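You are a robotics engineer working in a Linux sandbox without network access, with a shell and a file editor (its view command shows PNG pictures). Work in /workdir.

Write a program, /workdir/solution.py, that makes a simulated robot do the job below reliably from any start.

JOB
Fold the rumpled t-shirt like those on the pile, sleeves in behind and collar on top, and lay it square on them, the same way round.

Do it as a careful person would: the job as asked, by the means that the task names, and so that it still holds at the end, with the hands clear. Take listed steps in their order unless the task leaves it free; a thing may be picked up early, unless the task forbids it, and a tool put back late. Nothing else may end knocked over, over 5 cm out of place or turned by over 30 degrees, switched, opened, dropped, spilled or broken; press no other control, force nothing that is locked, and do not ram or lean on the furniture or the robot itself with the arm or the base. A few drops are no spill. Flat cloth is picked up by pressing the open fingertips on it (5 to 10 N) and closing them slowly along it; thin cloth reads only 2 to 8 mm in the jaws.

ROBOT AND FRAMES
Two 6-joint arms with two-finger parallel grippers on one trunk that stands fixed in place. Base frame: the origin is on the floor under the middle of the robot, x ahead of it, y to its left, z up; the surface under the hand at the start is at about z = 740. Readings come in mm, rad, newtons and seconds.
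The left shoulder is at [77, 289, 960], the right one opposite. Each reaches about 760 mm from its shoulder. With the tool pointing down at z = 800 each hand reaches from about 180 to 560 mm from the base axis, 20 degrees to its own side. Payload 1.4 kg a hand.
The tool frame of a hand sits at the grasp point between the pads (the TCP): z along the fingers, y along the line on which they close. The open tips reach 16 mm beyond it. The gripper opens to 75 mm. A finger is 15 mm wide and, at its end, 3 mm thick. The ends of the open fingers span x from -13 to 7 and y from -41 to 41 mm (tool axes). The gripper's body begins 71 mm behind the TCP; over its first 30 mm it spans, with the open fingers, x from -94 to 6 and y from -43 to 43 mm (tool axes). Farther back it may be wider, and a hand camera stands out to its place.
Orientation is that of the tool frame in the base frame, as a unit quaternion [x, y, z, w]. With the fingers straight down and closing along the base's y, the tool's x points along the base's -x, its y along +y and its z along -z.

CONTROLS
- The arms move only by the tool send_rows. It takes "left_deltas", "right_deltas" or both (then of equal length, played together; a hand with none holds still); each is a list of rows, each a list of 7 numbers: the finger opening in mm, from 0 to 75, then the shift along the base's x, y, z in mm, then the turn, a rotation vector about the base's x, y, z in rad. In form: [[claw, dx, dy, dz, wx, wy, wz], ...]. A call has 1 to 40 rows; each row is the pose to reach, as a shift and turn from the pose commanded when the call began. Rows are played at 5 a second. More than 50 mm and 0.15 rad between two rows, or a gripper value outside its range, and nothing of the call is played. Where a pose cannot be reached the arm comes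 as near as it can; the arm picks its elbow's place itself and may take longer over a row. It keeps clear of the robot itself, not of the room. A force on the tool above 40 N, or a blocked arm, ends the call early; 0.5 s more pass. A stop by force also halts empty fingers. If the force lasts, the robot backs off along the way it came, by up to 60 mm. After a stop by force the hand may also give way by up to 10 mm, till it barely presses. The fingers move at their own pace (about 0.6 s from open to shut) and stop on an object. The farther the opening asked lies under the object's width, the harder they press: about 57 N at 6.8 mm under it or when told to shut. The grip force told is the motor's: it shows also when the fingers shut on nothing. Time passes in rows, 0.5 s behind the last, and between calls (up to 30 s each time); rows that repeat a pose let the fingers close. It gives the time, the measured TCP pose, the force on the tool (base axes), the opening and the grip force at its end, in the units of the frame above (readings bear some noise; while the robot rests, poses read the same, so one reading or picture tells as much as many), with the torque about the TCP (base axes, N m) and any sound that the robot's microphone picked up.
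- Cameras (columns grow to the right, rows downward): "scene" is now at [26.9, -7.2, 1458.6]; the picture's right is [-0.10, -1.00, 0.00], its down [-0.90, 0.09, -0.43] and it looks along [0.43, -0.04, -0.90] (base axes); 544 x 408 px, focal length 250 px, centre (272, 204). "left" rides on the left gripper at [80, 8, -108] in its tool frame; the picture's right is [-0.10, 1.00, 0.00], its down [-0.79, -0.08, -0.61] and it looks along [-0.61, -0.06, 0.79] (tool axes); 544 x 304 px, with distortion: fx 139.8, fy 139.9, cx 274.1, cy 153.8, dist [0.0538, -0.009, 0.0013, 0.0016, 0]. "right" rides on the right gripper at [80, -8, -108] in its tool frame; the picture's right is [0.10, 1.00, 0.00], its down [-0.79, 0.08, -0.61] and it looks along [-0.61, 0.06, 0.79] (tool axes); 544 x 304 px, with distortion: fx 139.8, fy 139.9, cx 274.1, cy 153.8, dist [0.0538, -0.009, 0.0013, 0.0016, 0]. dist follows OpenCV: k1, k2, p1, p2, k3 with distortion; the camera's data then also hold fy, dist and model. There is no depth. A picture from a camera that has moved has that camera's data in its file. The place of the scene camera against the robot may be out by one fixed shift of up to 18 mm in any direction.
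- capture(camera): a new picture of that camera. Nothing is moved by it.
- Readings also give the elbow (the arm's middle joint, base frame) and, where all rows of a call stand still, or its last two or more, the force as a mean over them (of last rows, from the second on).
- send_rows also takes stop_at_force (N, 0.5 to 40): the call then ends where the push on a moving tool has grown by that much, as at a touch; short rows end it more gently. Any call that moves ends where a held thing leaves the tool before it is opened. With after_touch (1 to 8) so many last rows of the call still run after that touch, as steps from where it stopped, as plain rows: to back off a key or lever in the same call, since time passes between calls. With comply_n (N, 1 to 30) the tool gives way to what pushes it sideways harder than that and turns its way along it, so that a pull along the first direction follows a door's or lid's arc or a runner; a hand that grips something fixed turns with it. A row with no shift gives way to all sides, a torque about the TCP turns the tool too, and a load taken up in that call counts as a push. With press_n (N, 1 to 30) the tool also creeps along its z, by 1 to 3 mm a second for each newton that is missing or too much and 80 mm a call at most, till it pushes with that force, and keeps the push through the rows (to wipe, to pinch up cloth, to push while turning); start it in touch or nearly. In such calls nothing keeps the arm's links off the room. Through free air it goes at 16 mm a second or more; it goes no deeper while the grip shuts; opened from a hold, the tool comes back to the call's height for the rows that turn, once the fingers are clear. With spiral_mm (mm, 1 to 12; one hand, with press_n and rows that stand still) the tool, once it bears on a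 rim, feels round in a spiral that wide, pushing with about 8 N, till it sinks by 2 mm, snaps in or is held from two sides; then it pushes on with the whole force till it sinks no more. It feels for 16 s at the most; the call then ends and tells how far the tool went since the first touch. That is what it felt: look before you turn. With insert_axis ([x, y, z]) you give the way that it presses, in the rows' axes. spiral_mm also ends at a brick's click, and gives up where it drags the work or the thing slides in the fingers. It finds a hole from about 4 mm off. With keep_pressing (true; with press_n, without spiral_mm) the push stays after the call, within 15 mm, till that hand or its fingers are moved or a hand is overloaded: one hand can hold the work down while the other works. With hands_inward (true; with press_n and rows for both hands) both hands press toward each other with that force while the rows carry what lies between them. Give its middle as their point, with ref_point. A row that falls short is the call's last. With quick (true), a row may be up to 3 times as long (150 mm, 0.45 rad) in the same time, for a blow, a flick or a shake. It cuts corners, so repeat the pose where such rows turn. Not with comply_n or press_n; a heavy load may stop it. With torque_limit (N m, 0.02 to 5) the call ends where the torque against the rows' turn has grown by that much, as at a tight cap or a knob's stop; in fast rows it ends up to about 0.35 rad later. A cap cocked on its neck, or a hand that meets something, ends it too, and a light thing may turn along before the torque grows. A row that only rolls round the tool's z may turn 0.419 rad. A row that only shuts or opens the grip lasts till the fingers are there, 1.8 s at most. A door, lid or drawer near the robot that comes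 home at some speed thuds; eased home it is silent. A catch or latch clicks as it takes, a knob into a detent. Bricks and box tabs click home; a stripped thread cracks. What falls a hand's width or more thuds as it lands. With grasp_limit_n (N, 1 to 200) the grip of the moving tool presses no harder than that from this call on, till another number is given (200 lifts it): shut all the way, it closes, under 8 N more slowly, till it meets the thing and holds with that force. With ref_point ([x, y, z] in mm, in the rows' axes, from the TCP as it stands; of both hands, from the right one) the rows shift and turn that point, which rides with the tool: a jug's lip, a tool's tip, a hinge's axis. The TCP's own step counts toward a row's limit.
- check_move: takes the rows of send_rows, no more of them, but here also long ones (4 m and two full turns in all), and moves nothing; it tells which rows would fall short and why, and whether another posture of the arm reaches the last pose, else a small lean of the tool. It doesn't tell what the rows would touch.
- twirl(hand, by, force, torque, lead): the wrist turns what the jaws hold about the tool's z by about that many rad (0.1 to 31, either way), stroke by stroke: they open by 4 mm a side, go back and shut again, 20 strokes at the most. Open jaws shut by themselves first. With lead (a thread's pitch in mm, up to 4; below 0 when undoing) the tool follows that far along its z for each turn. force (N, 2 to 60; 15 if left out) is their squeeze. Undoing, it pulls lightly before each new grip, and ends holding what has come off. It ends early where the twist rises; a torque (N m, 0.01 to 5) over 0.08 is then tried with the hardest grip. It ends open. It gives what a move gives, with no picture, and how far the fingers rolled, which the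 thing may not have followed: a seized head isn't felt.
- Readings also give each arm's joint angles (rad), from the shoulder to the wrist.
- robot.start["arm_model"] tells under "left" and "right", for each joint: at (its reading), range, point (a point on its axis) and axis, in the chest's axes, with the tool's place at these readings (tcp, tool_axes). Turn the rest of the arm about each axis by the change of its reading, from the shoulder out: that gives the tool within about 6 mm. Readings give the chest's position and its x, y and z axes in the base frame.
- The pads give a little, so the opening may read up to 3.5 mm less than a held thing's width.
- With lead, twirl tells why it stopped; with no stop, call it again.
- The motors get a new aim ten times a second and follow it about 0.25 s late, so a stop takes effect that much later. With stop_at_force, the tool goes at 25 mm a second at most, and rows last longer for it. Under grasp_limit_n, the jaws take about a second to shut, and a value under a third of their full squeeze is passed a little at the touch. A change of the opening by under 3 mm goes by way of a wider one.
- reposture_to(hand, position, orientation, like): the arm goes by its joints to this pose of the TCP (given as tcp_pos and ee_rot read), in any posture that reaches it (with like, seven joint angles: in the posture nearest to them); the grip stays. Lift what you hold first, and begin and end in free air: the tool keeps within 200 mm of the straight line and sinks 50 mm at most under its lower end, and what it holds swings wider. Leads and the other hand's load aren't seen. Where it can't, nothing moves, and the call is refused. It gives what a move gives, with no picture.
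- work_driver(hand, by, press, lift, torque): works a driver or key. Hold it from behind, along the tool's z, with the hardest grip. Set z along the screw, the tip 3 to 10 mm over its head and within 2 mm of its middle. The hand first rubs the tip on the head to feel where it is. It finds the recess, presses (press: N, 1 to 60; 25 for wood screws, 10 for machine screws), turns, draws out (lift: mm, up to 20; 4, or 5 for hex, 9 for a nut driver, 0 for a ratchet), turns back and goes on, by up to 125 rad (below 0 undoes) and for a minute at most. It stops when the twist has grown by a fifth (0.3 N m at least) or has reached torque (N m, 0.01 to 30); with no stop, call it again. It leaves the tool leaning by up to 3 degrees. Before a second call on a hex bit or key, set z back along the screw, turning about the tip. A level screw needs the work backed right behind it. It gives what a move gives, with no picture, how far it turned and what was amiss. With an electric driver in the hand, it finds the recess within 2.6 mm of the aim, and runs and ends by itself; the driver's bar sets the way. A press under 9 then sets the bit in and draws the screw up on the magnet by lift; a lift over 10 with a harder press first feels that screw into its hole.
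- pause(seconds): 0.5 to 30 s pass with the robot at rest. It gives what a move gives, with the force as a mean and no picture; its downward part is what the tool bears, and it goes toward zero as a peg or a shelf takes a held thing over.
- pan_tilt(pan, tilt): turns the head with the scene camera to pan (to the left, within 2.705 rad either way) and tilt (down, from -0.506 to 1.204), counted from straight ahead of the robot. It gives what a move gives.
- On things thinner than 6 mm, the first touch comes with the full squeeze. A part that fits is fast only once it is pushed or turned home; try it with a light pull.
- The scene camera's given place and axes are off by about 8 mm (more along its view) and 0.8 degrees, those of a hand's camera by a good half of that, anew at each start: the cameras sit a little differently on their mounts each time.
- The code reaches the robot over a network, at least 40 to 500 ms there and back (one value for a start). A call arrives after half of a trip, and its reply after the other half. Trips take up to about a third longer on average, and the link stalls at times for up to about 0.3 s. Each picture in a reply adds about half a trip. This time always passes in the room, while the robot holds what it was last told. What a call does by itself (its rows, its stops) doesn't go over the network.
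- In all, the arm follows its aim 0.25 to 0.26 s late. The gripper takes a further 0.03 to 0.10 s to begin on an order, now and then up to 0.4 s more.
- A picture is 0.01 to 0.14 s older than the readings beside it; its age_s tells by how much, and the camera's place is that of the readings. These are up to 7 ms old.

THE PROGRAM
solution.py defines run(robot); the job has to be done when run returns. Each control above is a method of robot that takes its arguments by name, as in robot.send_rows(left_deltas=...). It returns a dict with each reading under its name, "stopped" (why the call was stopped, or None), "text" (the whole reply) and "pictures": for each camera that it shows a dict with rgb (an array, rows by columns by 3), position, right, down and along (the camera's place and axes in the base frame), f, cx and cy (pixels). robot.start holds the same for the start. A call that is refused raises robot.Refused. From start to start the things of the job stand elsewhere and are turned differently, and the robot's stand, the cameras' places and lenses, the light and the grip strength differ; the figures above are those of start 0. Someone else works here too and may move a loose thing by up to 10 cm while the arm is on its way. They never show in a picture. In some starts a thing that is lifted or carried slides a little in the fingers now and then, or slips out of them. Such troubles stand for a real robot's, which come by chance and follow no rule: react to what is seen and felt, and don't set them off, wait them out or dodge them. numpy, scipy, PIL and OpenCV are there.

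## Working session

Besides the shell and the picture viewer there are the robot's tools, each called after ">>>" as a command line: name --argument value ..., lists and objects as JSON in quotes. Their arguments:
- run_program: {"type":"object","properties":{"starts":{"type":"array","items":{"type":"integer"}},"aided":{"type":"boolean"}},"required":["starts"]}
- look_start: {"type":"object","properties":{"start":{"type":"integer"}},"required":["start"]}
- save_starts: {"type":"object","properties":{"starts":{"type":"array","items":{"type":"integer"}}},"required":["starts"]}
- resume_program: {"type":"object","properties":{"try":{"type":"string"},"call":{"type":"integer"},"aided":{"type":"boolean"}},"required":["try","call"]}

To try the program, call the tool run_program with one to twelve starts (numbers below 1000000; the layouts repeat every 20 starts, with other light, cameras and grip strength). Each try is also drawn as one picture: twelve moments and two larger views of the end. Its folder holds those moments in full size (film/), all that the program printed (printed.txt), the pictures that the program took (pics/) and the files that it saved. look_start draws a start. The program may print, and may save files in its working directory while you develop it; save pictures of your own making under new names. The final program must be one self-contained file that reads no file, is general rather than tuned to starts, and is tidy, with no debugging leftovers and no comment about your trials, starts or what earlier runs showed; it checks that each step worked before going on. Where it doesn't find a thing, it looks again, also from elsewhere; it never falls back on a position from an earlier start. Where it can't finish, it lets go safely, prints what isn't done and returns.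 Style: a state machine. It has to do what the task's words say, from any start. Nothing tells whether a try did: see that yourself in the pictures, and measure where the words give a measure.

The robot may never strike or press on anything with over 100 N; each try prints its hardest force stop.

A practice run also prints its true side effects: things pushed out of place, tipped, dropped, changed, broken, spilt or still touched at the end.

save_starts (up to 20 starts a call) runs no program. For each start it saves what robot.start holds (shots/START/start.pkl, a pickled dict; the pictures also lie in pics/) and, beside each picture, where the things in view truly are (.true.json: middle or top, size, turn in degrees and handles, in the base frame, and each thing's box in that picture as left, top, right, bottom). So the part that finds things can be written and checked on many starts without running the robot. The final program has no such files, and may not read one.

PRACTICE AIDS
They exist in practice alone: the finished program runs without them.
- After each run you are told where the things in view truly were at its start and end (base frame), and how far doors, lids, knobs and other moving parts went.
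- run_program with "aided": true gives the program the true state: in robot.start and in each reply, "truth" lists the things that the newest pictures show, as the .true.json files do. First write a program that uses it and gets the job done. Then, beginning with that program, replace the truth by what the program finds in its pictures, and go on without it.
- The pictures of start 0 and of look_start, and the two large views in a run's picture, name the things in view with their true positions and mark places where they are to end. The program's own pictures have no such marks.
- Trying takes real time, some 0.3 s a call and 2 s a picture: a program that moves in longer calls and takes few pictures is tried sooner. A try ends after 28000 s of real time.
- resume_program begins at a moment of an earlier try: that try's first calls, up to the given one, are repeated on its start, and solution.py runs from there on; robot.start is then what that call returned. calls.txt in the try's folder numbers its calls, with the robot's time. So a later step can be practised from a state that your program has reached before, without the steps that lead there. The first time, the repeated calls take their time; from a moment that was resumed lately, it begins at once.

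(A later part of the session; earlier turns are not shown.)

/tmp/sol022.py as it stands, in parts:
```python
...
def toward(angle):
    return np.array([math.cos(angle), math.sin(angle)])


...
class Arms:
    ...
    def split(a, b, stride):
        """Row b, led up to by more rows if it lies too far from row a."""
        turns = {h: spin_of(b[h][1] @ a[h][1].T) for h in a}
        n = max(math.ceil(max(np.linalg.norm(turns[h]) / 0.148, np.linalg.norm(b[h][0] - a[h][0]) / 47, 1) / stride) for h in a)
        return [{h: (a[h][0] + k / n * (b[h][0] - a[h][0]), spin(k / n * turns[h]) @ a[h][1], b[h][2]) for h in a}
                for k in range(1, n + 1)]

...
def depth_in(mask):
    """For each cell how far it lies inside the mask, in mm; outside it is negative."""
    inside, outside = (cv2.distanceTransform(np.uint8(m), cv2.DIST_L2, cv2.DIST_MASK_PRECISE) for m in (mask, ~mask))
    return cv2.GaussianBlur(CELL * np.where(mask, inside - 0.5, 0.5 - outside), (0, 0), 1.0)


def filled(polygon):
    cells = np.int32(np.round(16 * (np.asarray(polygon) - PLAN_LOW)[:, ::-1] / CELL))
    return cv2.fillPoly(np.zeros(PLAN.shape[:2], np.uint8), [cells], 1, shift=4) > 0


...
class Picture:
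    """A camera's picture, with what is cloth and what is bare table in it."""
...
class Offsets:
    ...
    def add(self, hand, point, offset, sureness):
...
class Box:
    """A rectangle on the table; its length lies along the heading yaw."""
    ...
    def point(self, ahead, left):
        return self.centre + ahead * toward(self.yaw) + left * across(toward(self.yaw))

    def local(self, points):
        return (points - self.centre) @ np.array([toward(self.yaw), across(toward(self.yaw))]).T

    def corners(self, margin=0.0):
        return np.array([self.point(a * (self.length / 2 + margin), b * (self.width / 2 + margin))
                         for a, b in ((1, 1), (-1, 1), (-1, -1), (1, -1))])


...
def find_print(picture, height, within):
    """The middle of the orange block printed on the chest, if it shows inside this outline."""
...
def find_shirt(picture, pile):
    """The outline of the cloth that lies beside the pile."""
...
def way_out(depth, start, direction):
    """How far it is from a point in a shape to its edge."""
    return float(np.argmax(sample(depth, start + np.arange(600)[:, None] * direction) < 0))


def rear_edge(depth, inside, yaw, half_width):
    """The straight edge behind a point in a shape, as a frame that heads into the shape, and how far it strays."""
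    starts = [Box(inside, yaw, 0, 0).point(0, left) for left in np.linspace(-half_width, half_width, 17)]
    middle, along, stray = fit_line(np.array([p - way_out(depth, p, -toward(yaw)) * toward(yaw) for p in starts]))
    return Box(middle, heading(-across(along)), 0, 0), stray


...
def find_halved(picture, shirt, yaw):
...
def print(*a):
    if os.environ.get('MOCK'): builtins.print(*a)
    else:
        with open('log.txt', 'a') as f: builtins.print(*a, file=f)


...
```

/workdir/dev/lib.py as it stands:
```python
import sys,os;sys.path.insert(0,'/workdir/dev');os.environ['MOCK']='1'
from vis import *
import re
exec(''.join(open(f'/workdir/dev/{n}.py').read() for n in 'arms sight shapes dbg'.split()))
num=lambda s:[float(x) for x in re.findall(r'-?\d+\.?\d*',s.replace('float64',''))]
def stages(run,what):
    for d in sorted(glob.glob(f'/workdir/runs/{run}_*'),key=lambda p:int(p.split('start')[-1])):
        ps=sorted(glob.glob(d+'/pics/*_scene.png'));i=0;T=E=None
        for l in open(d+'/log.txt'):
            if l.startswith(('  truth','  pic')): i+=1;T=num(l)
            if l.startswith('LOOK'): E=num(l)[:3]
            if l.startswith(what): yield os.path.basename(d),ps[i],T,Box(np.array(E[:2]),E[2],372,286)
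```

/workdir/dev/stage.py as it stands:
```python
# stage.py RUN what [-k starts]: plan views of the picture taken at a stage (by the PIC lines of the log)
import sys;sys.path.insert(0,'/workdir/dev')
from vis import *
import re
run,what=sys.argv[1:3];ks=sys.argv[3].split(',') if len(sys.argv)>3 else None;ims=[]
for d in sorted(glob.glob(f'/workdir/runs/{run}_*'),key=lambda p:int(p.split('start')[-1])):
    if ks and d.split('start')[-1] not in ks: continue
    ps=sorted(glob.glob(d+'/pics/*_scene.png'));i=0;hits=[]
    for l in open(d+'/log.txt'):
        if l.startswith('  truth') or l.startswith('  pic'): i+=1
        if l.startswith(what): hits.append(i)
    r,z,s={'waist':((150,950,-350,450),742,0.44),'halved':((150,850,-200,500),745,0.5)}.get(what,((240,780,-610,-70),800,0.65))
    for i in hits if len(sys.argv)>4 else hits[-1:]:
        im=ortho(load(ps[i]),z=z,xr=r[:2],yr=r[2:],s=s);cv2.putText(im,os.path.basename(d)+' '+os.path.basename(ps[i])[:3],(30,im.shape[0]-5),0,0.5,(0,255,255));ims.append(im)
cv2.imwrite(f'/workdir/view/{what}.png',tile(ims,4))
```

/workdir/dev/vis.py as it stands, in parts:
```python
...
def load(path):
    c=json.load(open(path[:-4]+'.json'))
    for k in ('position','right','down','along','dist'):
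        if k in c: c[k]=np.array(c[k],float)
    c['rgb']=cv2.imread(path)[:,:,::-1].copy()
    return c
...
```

```bash
cd /workdir; cat runs/023*/log.txt
```

```text
start l [685 113 752] err [0 0 0] F [-2  0  2] open 60.0 0.0
start r [ 598 -247  752] err [0 0 0] F [-6  0  1] open 60.0 0.0
  CAMLOW left 754 [685.4 113.4 752.2]
time_s: 26.0
left_tcp_pos: [689.5, 107.1, 758.8]
left_ee_rot: [0.14, 0.906, -0.073, 0.392]
left_ft_force: [-7.6, 0.4, 9.0]
left_mean force: [-1.52, -0.19, 8.58]
left_moment: [-0.01, -0.03, 0.02]
left_opening: 3.2
left_gripper_force: 57.6
left_joint angles: [0.288, 1.285, 0.0, 0.846, 0.188, 1.536, -0.002]
left_elbow: [322.1, 221.9, 1034.0]
right_tcp_pos: [598.4, -242.6, 756.5]
right_ee_rot: [-0.03, 0.987, 0.018, 0.157]
right_ft_force: [2.3, 1.6, 10.2]
right_mean force: [-2.67, -0.28, 8.59]
right_moment: [0.02, -0.03, -0.02]
right_opening: 3.0
right_gripper_force: 45.4
right_joint angles: [0.098, 1.18, 0.0, 0.88, 0.766, 1.555, 0.04]
right_elbow: [323.1, -274.1, 1061.0]
left joints allow a turn about the tool's z of: [2.094, -2.094]
right joints allow a turn about the tool's z of: [2.094, -2.094]
chest position: [-0.3, 0.2, 960.0]
chest axes: [[1.0, 0.0, 0.0005], [0.0, 1.0, -0.0001], [-0.0005, 0.0001, 1.0]]
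head pan, tilt: [0.0, 1.0]
closed l [685 113 752] err [ 17 -10  -2] F [-7  0  9] open 3.2 57.6
closed r [ 598 -247  752] err [  7   5 -10] F [ 2  1 10] open 3.0 45.4
```

```bash
cd /workdir && cat > dev/t_w.py <<'E'
from lib import *
import io,contextlib
rows=[]
for run in sys.argv[1:]:
  H={d:(p,T,pile) for d,p,T,pile in stages(run,'halved')}
  for d,p,T,pile in stages(run,'waist'):
    if d not in H: continue
    v=Picture(load(p));shirt=find_shirt(v,pile);depth=depth_in(filled(shirt))
    near = shirt[shirt[:, 0] < shirt[:, 0].min() + 250]
    hem, stray = rear_edge(depth, (near.min(axis=0) + near.max(axis=0)) / 2, 0.0, 175)
    hull = cv2.convexHull(np.float32(shirt))[:, 0]
    chest = cv2.intersectConvexConvex(hull - np.float32([15, 0]), np.float32(Box(hem.point(425, 0), hem.yaw, 140, 220).corners()))[1]
    m=find_print(v,4,chest[:,0]);pr=hem.local(m);far=way_out(depth,m-40*toward(hem.yaw),toward(hem.yaw))-40
    log=open(f'/workdir/runs/{d}/log.txt').read();w=log[log.index('\nwaist'):].split('\n')
    ahead=276 if run>='022' else num(w[1])[6]
    reg=[num(l)[2:4] for l in w if l.startswith('  reg')][:2];cl=[num(l)[:2] for l in w if l.startswith('closed')][:2]
    pin=hem.local(np.add(reg,cl))[:,0]
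    p2,T2,pile2=H[d];v2=Picture(load(p2))
    with contextlib.redirect_stdout(io.StringIO()): h=find_halved(v2,find_shirt(v2,pile2),-1.35)
    out=h.collar[0]-h.chest;D=toward(h.fold.yaw);dn=(np.array(T2[12:14])-T2[3:5])@D
    band=(T[0]+T[3])/2+np.mean(reg,axis=0)[0]-hem.centre[0]
    print(d,'ahead',int(ahead),'pinch',pin,'print',pr,'far',far,'band',int(band),'-> print',int(out),'L',int(h.collar[0]),'neck-hemR',int(dn))
    rows.append([pin.mean(),pr[0],min(far,60),band,run=='019',run=='021',1,out,dn])
A=np.array(rows,float)
for y in (7,8):
  for cols in ([],[0],[0,1],[0,1,2],[0,1,2,3]):
    c=cols+[4,5,6];x=np.linalg.lstsq(A[:,c],A[:,y],rcond=None)[0];print(y,cols,np.round(x,2).tolist(),np.std(A[:,c]@x-A[:,y]))
E
cd dev; python3 t_w.py 019 020 021 022; cd ..;  python3 dev/stage.py 022 waist
```

```text
019_start0 ahead 266 pinch [266.  262.6] print [411.9   3.1] far 91.0 band 28 -> print 155 L 324 neck-hemR 77
019_start1 ahead 283 pinch [279.1 279.7] print [428.7  -7.6] far 84.0 band 34 -> print 153 L 341 neck-hemR 71
019_start3 ahead 280 pinch [273.6 280.3] print [420.3 -50.7] far -21.0 band 33 -> print 149 L 340 neck-hemR 38
019_start6 ahead 256 pinch [250.5 253.6] print [401.8  16.1] far 118.0 band 30 -> print 152 L 358 neck-hemR 109
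019_start7 ahead 280 pinch [275.9 280.6] print [436.4 -37.7] far -27.0 band 19 -> print 158 L 370 neck-hemR 123
019_start8 ahead 280 pinch [276.5 277.3] print [438.8 -46.8] far -28.0 band 40 -> print 126 L 323 neck-hemR 63
019_start9 ahead 280 pinch [282.4 283.6] print [445.2 -42.4] far -31.0 band 23 -> print 163 L 374 neck-hemR 77
019_start10 ahead 280 pinch [275.4 278.6] print [424.8   4.1] far -27.0 band 27 -> print 137 L 318 neck-hemR 10
019_start11 ahead 280 pinch [277.6 280.9] print [420.1 -28.4] far -26.0 band 28 -> print 143 L 365 neck-hemR 60
019_start14 ahead 280 pinch [274.1 275.6] print [429.  -24.6] far -24.0 band 27 -> print 160 L 338 neck-hemR 54
019_start16 ahead 280 pinch [275.9 272.2] print [452.5  -9. ] far -30.0 band 26 -> print 174 L 365 neck-hemR 106
019_start17 ahead 280 pinch [277.5 276.7] print [416. -26.] far -27.0 band 31 -> print 126 L 314 neck-hemR 28
020_start0 ahead 277 pinch [275.5 273.3] print [422.7  -2.4] far -30.0 band 29 -> print 146 L 365 neck-hemR 85
020_start1 ahead 288 pinch [283.2 285.9] print [433.4 -15.3] far -28.0 band 38 -> print 136 L 343 neck-hemR 95
020_start3 ahead 283 pinch [285.5 290.8] print [429.  -44.7] far -27.0 band 36 -> print 137 L 343 neck-hemR -41
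020_start6 ahead 284 pinch [281.5 284.9] print [429.5 -31.2] far -24.0 band 30 -> print 158 L 361 neck-hemR 70
020_start7 ahead 287 pinch [286.6 287.7] print [432.1 -23. ] far -27.0 band 18 -> print 154 L 327 neck-hemR 44
020_start8 ahead 292 pinch [290.1 288.5] print [437.  -49.3] far -27.0 band 36 -> print 160 L 318 neck-hemR 47
020_start9 ahead 300 pinch [296.6 301.3] print [445.2 -49.2] far -34.0 band 24 -> print 128 L 354 neck-hemR 10
020_start10 ahead 271 pinch [274.9 276.6] print [416.8  12.6] far -27.0 band 29 -> print 148 L 322 neck-hemR 53
020_start11 ahead 274 pinch [271.5 273.3] print [419.8 -35.8] far -30.0 band 37 -> print 139 L 302 neck-hemR 37
020_start14 ahead 294 pinch [290.4 290.1] print [439.4 -20.3] far -31.0 band 31 -> print 149 L 318 neck-hemR 32
020_start16 ahead 300 pinch [299.1 294.6] print [448.9 -29.5] far -30.0 band 17 -> print 142 L 364 neck-hemR 83
020_start17 ahead 279 pinch [276.6 280.2] print [424.3 -36.8] far -26.0 band 24 -> print 131 L 295 neck-hemR 35
021_start0 ahead 281 pinch [277.  277.6] print [426.5 -18.8] far -30.0 band 27 -> print 158 L 372 neck-hemR 76
021_start1 ahead 285 pinch [283.  281.5] print [430.6 -11.4] far -31.0 band 35 -> print 149 L 347 neck-hemR 28
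021_start3 ahead 282 pinch [278.7 278.7] print [427.2 -44.8] far -34.0 band 48 -> print 142 L 379 neck-hemR 62
021_start7 ahead 290 pinch [288.7 289.5] print [435.5 -17.5] far -27.0 band 17 -> print 151 L 366 neck-hemR 63
021_start8 ahead 300 pinch [297.7 295.9] print [448.3 -45.9] far -27.0 band 37 -> print 153 L 361 neck-hemR 13
021_start9 ahead 300 pinch [299.  300.7] print [462.  -64.1] far -24.0 band 18 -> print 135 L 355 neck-hemR 27
021_start10 ahead 279 pinch [276.7 280.3] print [424.1  13.7] far -31.0 band 21 -> print 131 L 346 neck-hemR 22
021_start11 ahead 279 pinch [276.6 279.5] print [424.7 -21.8] far -31.0 band 36 -> print 116 L 361 neck-hemR -20
021_start14 ahead 287 pinch [283.2 284.2] print [432.4 -47.6] far -28.0 band 27 -> print 137 L 354 neck-hemR 19
021_start16 ahead 300 pinch [296.7 294.9] print [448.8 -15.1] far -35.0 band 15 -> print 125 L 365 neck-hemR 13
021_start17 ahead 259 pinch [256.8 255.6] print [404.5 -33.2] far 82.0 band 26 -> print 138 L 352 neck-hemR 34
022_start22 ahead 276 pinch [271.1 273.5] print [445.9 -32. ] far -30.0 band 19 -> print 162 L 361 neck-hemR 67
022_start24 ahead 276 pinch [268.9 272. ] print [390.9   1.7] far 105.0 band 59 -> print 115 L 347 neck-hemR -9
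022_start25 ahead 276 pinch [272.3 272.1] print [437.1 -15.9] far -27.0 band 31 -> print 161 L 375 neck-hemR 72
022_start29 ahead 276 pinch [279.1 278. ] print [412.7 -26.3] far -21.0 band 31 -> print 136 L 344 neck-hemR 12
022_start30 ahead 276 pinch [284.5 276.9] print [435.9   0.5] far -26.0 band 36 -> print 142 L 350 neck-hemR 25
022_start33 ahead 276 pinch [273.8 274.7] print [409.7 -31. ] far 106.0 band 33 -> print 150 L 372 neck-hemR 59
022_start35 ahead 276 pinch [275.2 273.7] print [407.3   7.7] far 102.0 band 36 -> print 132 L 330 neck-hemR 26
022_start38 ahead 276 pinch [278.5 277.1] print [427.7 -23.4] far -31.0 band 27 -> print 126 L 343 neck-hemR 5
022_start39 ahead 276 pinch [271.2 274.1] print [425.3 -22.5] far -29.0 band 25 -> print 147 L 357 neck-hemR 39
7 [] [6.87, -3.27, 143.25] 12.70959732070691
7 [0] [-0.03, 6.7, -3.2, 150.91] 12.707143370891993
7 [0, 1] [-0.81, 0.69, 1.89, -5.19, 77.12] 10.906429745909959
7 [0, 1, 2] [-0.79, 0.76, 0.06, 1.44, -5.33, 40.08] 10.816278871860646
7 [0, 1, 2, 3] [-0.75, 0.7, 0.06, -0.19, 1.27, -5.57, 64.79] 10.725593990064722
8 [] [27.72, -9.71, 40.7] 31.135742224941037
8 [0] [-0.52, 24.49, -8.29, 187.91] 30.76399738181735
8 [0, 1] [-2.26, 1.52, 13.84, -12.7, 24.63] 27.170758855032428
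8 [0, 1, 2] [-2.19, 1.73, 0.17, 12.54, -13.11, -82.89] 26.865301063105143
8 [0, 1, 2, 3] [-2.08, 1.51, 0.17, -0.64, 11.95, -13.91, 0.22] 26.45080274179994
```

View /workdir/view/waist.png

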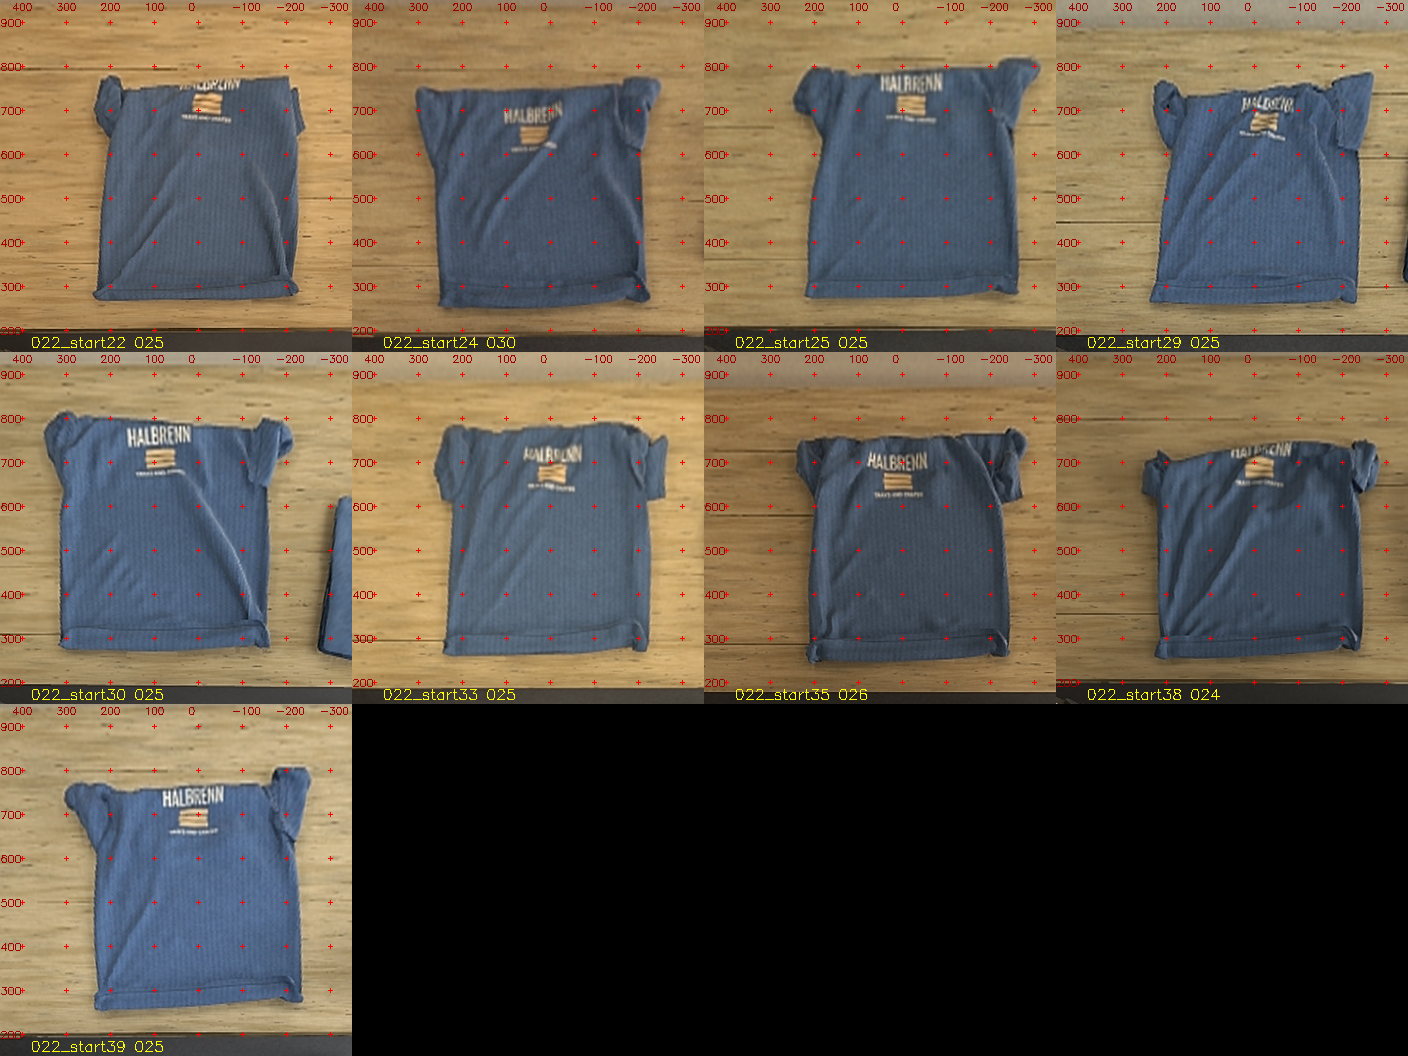

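```bash
cd /workdir && cat dev/job.py
```

```text
# ---------------------------------------------------------------- skills

class Trouble(Exception):
    """A step did not come out as it should."""


@dataclass
class Pinch:
    spot: np.ndarray
    yaw: float
    opening: float = 60.0
    tilt: float = 0.0
    thickness: float = 1.9  # the least that the jaws must read
    inward: object = 0.0  # how much farther in to try again


class Skills:
    """Looking, pinching, carrying and pushing; places are given in the scene camera's plan view."""

    def __init__(self, robot):
        self.robot = robot
        self.arms = Arms(robot, robot.pan_tilt(pan=0.0, tilt=1.0))
        self.arms = Bot(robot, self.arms.reading)  # DEV
        self.offsets = Offsets()
        self.mounts = {hand: np.zeros(3) for hand in HANDS}
        self.view = self.pile = self.shirt = None

    def move(self, *steps, **options):
        if not self.arms.move(*steps, **options):
            raise Trouble(self.arms.reading["stopped"] or "an arm fell short")

    def aim_at(self, hand, place, height):
        return at(place - self.offsets.get(hand, place), height)

    def place_of(self, hand):
        return self.arms.tip(hand)[:2] + self.offsets.get(hand, self.arms.tip(hand))

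    def span(self):
        return float(np.linalg.norm(self.place_of("left") - self.place_of("right")))

    def shifted(self, hand, by, grip=None):
        return Aim(self.arms.tip(hand) + by, grip=grip, axes=self.arms.turn[hand])

    def holds(self, hand):
        return self.arms.grip[hand] == 0 and self.arms.opening(hand) > 1.3

    def carry(self, *steps, **options):
        self.move(*steps, **options)
        if not all(map(self.holds, HANDS)):
            raise Trouble("the shirt slipped from a hand")

    def picture(self, camera="scene"):
        reply = self.robot.capture(camera=camera)
        self.arms.told(camera, reply)  # DEV
        picture = Picture(reply["pictures"][camera])
        if camera in HANDS:
            picture.place += self.arms.felt(camera)[1] @ self.mounts[camera]
        return picture

    def park(self):
        self.arms.move({h: Aim([230, 560 * SIDE[h], 1010.0], 0.3 * SIDE[h], 75) for h in HANDS}, speed=235)

    def look(self):
        """Finds the pile and the loose shirt with the arms out of the way, turning the head if need be."""
        self.park()
        for pan, tilt in ((0.0, 1.0), (-0.3, 0.95), (0.2, 1.1)):
            if pan:
                self.robot.pan_tilt(pan=pan, tilt=tilt)
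            self.view = self.picture()
            if pan:
                self.robot.pan_tilt(pan=0.0, tilt=1.0)
            pile = find_pile(self.view, self.shirt)
            shirt = find_shirt(self.view, pile) if pile else None
            if shirt is not None:
                self.pile, self.shirt = pile, shirt
                print('LOOK', pile.centre, round(pile.yaw, 2), 't', self.arms.reading['time_s'])  # DEV
                return
        raise Trouble("the pile and the shirt are not both in sight")

    def things_moved(self):
        """Whether there is cloth now where the last look showed none."""
        before = depth_in(self.view.cloth_at(4))
        fresh = self.picture().cloth_at(4) & (before < -14) & (before > -110)
        print('  moved', fresh.sum() * CELL**2)  # DEV
        return fresh.sum() * CELL**2 > V.get('moved', 1e9)

    def sight_hand(self, hand, picture, tip, learn):
        """The hand's offset as its picture of the shirt tells it."""
        guess = self.offsets.get(hand, tip)
        offset, sureness, match = hand_offset(picture, tip, depth_in(filled(self.shirt)), guess)
        print('  reg', hand[0], guess, offset, round(match, 2))  # DEV
        if match < 0.75:
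            return guess
        if learn:
            self.offsets.add(hand, tip, offset, sureness)
        return offset

    def pinch(self, pinches, press, learn=False, lift=35.0):
        """Pinches the shirt with both hands; False if something moved before they got there."""
        arms = self.arms
        places = {h: self.aim_at(h, p.spot, 0)[:2] for h, p in pinches.items()}

        def over(height, hands, wider=None, **step):
            return {**step, **{h: Aim(at(places[h], height),
                                      axes=level_axes(h, at(places[h], 10), pinches[h].yaw, pinches[h].tilt),
                                      grip=None if wider is None else min(75.0, pinches[h].opening + wider)) for h in hands}}

        self.move(over(130, HANDS, 0), over(55, HANDS), speed=235)
        if self.things_moved():
            self.move(over(130, HANDS))
            return False
        for hand in HANDS:
            tip = arms.felt_tip(hand)
            offset = self.sight_hand(hand, self.picture(hand), tip, learn)
            creep = 12 * arms.turn[hand][:2, 2]  # leaning fingers go on this far as they press
            places[hand] = pinches[hand].spot - offset - (tip - arms.tip(hand))[:2] - creep
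        empty = HANDS
        for attempt in range(3):
            arms.move(over(40, empty, 12 * attempt), over(9, empty), speed=80)
            arms.show('press', empty)  # DEV
            self.shut_on_cloth(empty, press + 4 * attempt)
            arms.show('closed', empty)  # DEV
            self.move(over(lift, HANDS), speed=90)
            arms.show('up', empty)  # DEV
            empty = [hand for hand in HANDS if arms.opening(hand) < pinches[hand].thickness]
            if not empty:
                return True
            arms.move(over(22, HANDS), over(22, empty, 12), speed=120)
            for hand in empty:
                places[hand] = places[hand] + pinches[hand].inward
        raise Trouble("the fingers caught no cloth")

    def shut_on_cloth(self, hands, press):
        shut = {hand: Aim(grip=0) for hand in hands}
        if not self.arms.move({"rows": 7, **{hand: Aim() for hand in hands}}, {"rows": 8, **shut}, press_n=press):
            self.move(shut)
        for hand in hands:
            self.arms.adopt(hand)

    def let_go(self, sweep=(0, 0)):
        """Opens the fingers just off the cloth and draws them out of it."""
        self.arms.move({h: Aim(grip=V.get('rel', 24)) for h in HANDS},
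                       {"speed": 120, **{h: self.shifted(h, [*sweep, 12]) for h in HANDS}},
                       {h: self.shifted(h, [*sweep, 65], 60) for h in HANDS})

    def push_pile(self, stroke):
        """Slides the pile with the straight edge of the right hand's shut fingers, just clear of the table."""
        def step(share, gap, height, speed=110.0):
            place, facing = stroke.finger(self.pile, share, gap)
            tip = self.aim_at("right", place, height)
            return {"speed": speed, "right": Aim(tip, within_roll("right", tip, facing), 0)}

        print('STROKE', stroke.side, int(stroke.ahead), round(stroke.slant, 2), int(stroke.way), '->', stroke.pile_after(self.pile).centre, round(stroke.pile_after(self.pile).yaw, 2))  # DEV
        self.move(step(0, 45, 150, 235), step(0, 45, 50, 200), step(0, 40, V.get('ph', 12)))
        self.arms.show('push0', ['right'])  # DEV
        self.arms.move(*[step(share, -4 if stroke.side > 0 else -10, V.get('ph', 12) + 2 * share) for share in np.linspace(0, 1, 7)])
        self.arms.show('push1', ['right'])  # DEV
        back = 30 * toward(stroke.finger(self.pile, 1, 0)[1])
        back[0] = max(back[0], 240 - self.arms.tip("right")[0])
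        self.arms.move({"right": Aim(self.arms.tip("right") + [*back, 10])})
        self.arms.move({"right": Aim(self.arms.tip("right") + [10, 0, 140])})
        self.pile = stroke.pile_after(self.pile)


# ---------------------------------------------------------------- the job

HALVED_YAW = -1.32  # the shirt folded once lies with its collar to the right, where both hands reach its near side
WORK_Y, WORK_YAW = -338.0, -1.0  # both hands reach over the pile when it stands so
FOLD_LINE = 139.0  # from the shirt's middle to where its sides are folded in


class Job(Skills):
    """Each state is a method that does one step, checks it and gives the next state."""

    def __init__(self, robot):
        super().__init__(robot)
        self.home = None

    def survey(self):
        self.look()
        for hand in HANDS:
            self.mounts[hand] = mount_error(Picture(self.robot.capture(camera=hand)["pictures"][hand]), hand, *self.arms.felt(hand))
        print('mounts', self.mounts)  # DEV
        return self.spread

    def spread(self):
        """Lifts the shirt by the corners of its hem and draws it out flat toward the robot."""
        spots = hem_spots(self.shirt)
        if spots is None:
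            raise Trouble("the hem's corners do not show")
        if not self.pinch({h: Pinch(p, bearing(h, p), inward=10 * unit(self.shirt.mean(axis=0) - p)) for h, p in spots.items()}, 7, learn=True):
            return self.survey
        middle = max(0.0, self.pile.corners()[:, 1].max() + 330)

        def both(x, height, span=420.0, **step):
            tips = within_reach({h: at([x, middle + SIDE[h] * span / 2], height) for h in HANDS})
            return {**step, **{h: Aim(tips[h], 0.0) for h in HANDS}}

        self.carry(both(560, 250, 400), both(540, 500), both(560, 725), both(630, 720, speed=150))
        self.carry(both(710, 630), both(760, 530), both(780, 475), both(690, 440), both(500, 300), both(370, 140),
                   both(300, 45), both(285, 22, speed=120), speed=210)
        self.let_go()
        sights = {h: (self.picture(h), self.arms.felt_tip(h)) for h in HANDS}
        self.arms.move({h: self.shifted(h, [10, 0, 70]) for h in HANDS})
        self.look()
        for hand, sight in sights.items():
            self.sight_hand(hand, *sight, learn=True)
        return self.halve

    def halve(self):
        """Lifts the shirt by both seams and lays it down folded once, the hem's half underneath."""
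        spots = waist_spots(self.shirt)
        if spots is None:
            raise Trouble("the shirt does not lie spread")
        if not self.pinch({"left": Pinch(spots["left"], 0.0), "right": Pinch(spots["right"], 0.3)}, 7):
            return self.survey
        middle, span = (self.arms.tip("left") + self.arms.tip("right"))[:2] / 2, self.span() + 12
        end = Box(np.array([255.0, 266.0]), HALVED_YAW - 0.08, 0, 0)

        def both(centre, yaw, height, tilt=0.0, **step):
            left, right = within_reach({h: at(centre + SIDE[h] * span / 2 * across(toward(yaw)), height) for h in HANDS}).values()
            roll = max(yaw + 0.3, bearing("right", right) - 1.6)
            return {**step, "left": Aim(left, yaw),
                    "right": Aim(right, axes=tool_axes(roll, tilt, 1.75)) if tilt else Aim(right, roll)}

        def laying(rest, height, tilt=0.0, **step):
            yaw = end.yaw + 0.05 + V['twist'] * (1 - rest / 480)
            right = end.point(rest, -50 * max(0.0, rest / 250 - 1) ** 2)
            return both(right + span / 2 * across(toward(yaw)), yaw, height, tilt, **step)

        self.carry(both(middle, 0.0, 430), laying(350, 470), laying(480, 440, speed=150), {"rows": 2}, speed=200)
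        self.arms.show('hang')  # DEV
        print('hang span', span)  # DEV
        self.carry(laying(460, 385), laying(395, 300), laying(285, 260, 0.3), laying(165, 180, 0.45), laying(68, 97, 0.6),
                   laying(20, 50, 0.65), laying(0, 22, 0.65, speed=100))
        self.let_go()
        self.arms.move({"left": self.shifted("left", [10, 0, 65]), "right": self.shifted("right", [20, -110, 20])})
        self.move({"right": Aim([300, -100, 950], -0.3)})
        self.look()
        return self.fetch_pile

    def fetch_pile(self):
        """Slides and turns the pile to where both hands reach over it."""
        self.home = self.home or self.pile
        goal = replace(self.home, centre=np.array([np.clip(self.home.centre[0] + 30, 475, 540), WORK_Y]), yaw=WORK_YAW)
        for _ in range(5):
            if np.all(np.abs([*(self.pile.centre - goal.centre), wrap(self.pile.yaw - goal.yaw)]) < [45, 36, 0.17]):
                return self.take_up
            self.push_pile(plan_stroke(self.pile, goal))
            self.look()
        raise Trouble("the pile does not come within reach")

    def take_up(self):
        """Pinches both layers on the line where the near side folds in, at the fold and at the shoulder."""
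        halved = find_halved(self.view, self.shirt, HALVED_YAW)
        if halved is None:
            raise Trouble("the shirt does not lie folded once")
        fold, self.length = halved.fold, halved.collar[0]
        pinches = {"left": Pinch(fold.point(26, -FOLD_LINE), fold.yaw, 66, 0.55),
                   "right": Pinch(fold.point(280, 0.6 * halved.collar[1] - V['ru']), fold.yaw, V['opr'], 0.08, 3.9, -14 * toward(fold.yaw))}
        if not self.pinch(pinches, V.get('press', 11), lift=70):
            return self.survey
        self.picture(); self.picture('left'); self.picture('right')  # DEV
        return self.lay_on_pile

    def lay_on_pile(self):
        """Trails the far side out over the pile and comes back over it, so that both sides end up behind."""
        span, away = self.span() + 8, across(toward(HALVED_YAW))
        self.carry(*[{h: Aim(at(self.arms.tip(h)[:2] + out * away, height)) for h in HANDS} for out, height in ((60, 250), (100, 480))])
        shift, beyond = np.array([20 - self.length / 2, 16.0]), np.full(2, 7.0)

        def both(out, height, skew=0.0, **step):
            places = {"left": self.pile.point(shift[0], out - FOLD_LINE + skew - 4),
                      "right": self.pile.point(shift[0] + span, out - FOLD_LINE - skew + 4)}
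            left, right = within_reach({h: self.aim_at(h, places[h], PILE_HEIGHT + height) for h in HANDS}).values()
            return {**step, "left": Aim(left, self.pile.yaw),
                    "right": Aim(right, axes=leaning_axes("right", right, self.pile.yaw, self.pile.yaw + 1.4, 0.6))}

        self.carry(both(60, 510), {"rows": 2}, speed=170)
        for attempt in range(3):
            self.arms.show('hang')  # DEV
            high, skew = 232 + np.clip(2.2 * beyond.mean() - shift[1], -70, 70), np.clip(beyond[0] - beyond[1], -30, 30)
            self.carry(both(110, 440), both(260, 100 + high, skew / 2), both(365, high, skew), speed=200)
            self.carry(both(232, 232), both(10 + shift[1], 40, speed=170), both(shift[1], 26, speed=100), speed=200)
            self.arms.show('laid')  # DEV
            packet = find_packet(self.picture(), self.pile)
            print('PACKET', packet, 'with', shift, beyond)  # DEV
            if attempt == 2 or (np.abs(packet.far - [0, 3]).max() < 12 and packet.beyond.max() < 15 and packet.creases < 9):
                break
            beyond -= 0.7 * np.clip(packet.far - [0, 3], -35, 35)
            shift += 0.7 * np.clip(packet.beyond[2:] - 5, 0, 20)
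            self.carry(both(60, 200), both(100, 400), both(60, 510), {"rows": 2})
        if V['iron']:
            self.arms.move({h: self.shifted(h, [0, 0, -V['iron']]) for h in HANDS}, speed=60)
            self.arms.show('iron')
            self.arms.move({"rows": 5, **{h: self.shifted(h, [*(-SIDE[h] * o / 2 * toward(self.pile.yaw)), 0], o) for h, o in (("left", 36), ("right", 50))}})
            self.arms.show('iron')
            self.arms.move({h: self.shifted(h, [*(-15 * across(toward(self.pile.yaw))), 20]) for h in HANDS}, {h: self.shifted(h, [*(-20 * across(toward(self.pile.yaw))), 75]) for h in HANDS}, speed=120)
        else:
            self.let_go(-20 * across(toward(self.pile.yaw)))
        self.picture('left'); self.picture('right')  # DEV
        self.arms.move({h: self.shifted(h, [10, 10, 70]) for h in HANDS}, {"left": Aim([330, 0, 980], -0.5)})
        return self.inspect

    def inspect(self):
        self.park()
        self.view = self.picture()
        packet = find_packet(self.view, self.pile)
        print('FINAL', packet)  # DEV
        if not V.get('back'): return None  # DEV
        return self.return_pile

    def return_pile(self):
        """Slides the pile back to where it stood."""
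        stack = find_stack(self.view, self.pile)
        middle, twist = stack.local(self.pile.centre), self.pile.yaw - stack.yaw
        for _ in range(5):
            if np.linalg.norm(self.pile.centre - self.home.centre) < 35 and abs(wrap(self.pile.yaw - self.home.yaw)) < 0.3:
                return None
            self.push_pile(plan_stroke(self.pile, self.home))
            self.park()
            stack = find_stack(self.picture(), self.pile)
            if stack is None:
                raise Trouble("the pile is not in sight")
            self.pile = replace(self.pile, centre=stack.point(*middle), yaw=stack.yaw + twist)
            print('STACK', self.pile.centre, round(self.pile.yaw, 2), int(stack.length), int(stack.width), 'home', self.home.centre, round(self.home.yaw, 2))  # DEV
        return None


def run(robot):
    variant(robot)  # DEV
    job = Job(robot)
    state = job.survey
    while state:
        try:
            state = state()
        except Trouble as trouble:
            print("FAIL", state.__name__, trouble)
            job.picture()  # DEV
            return
```

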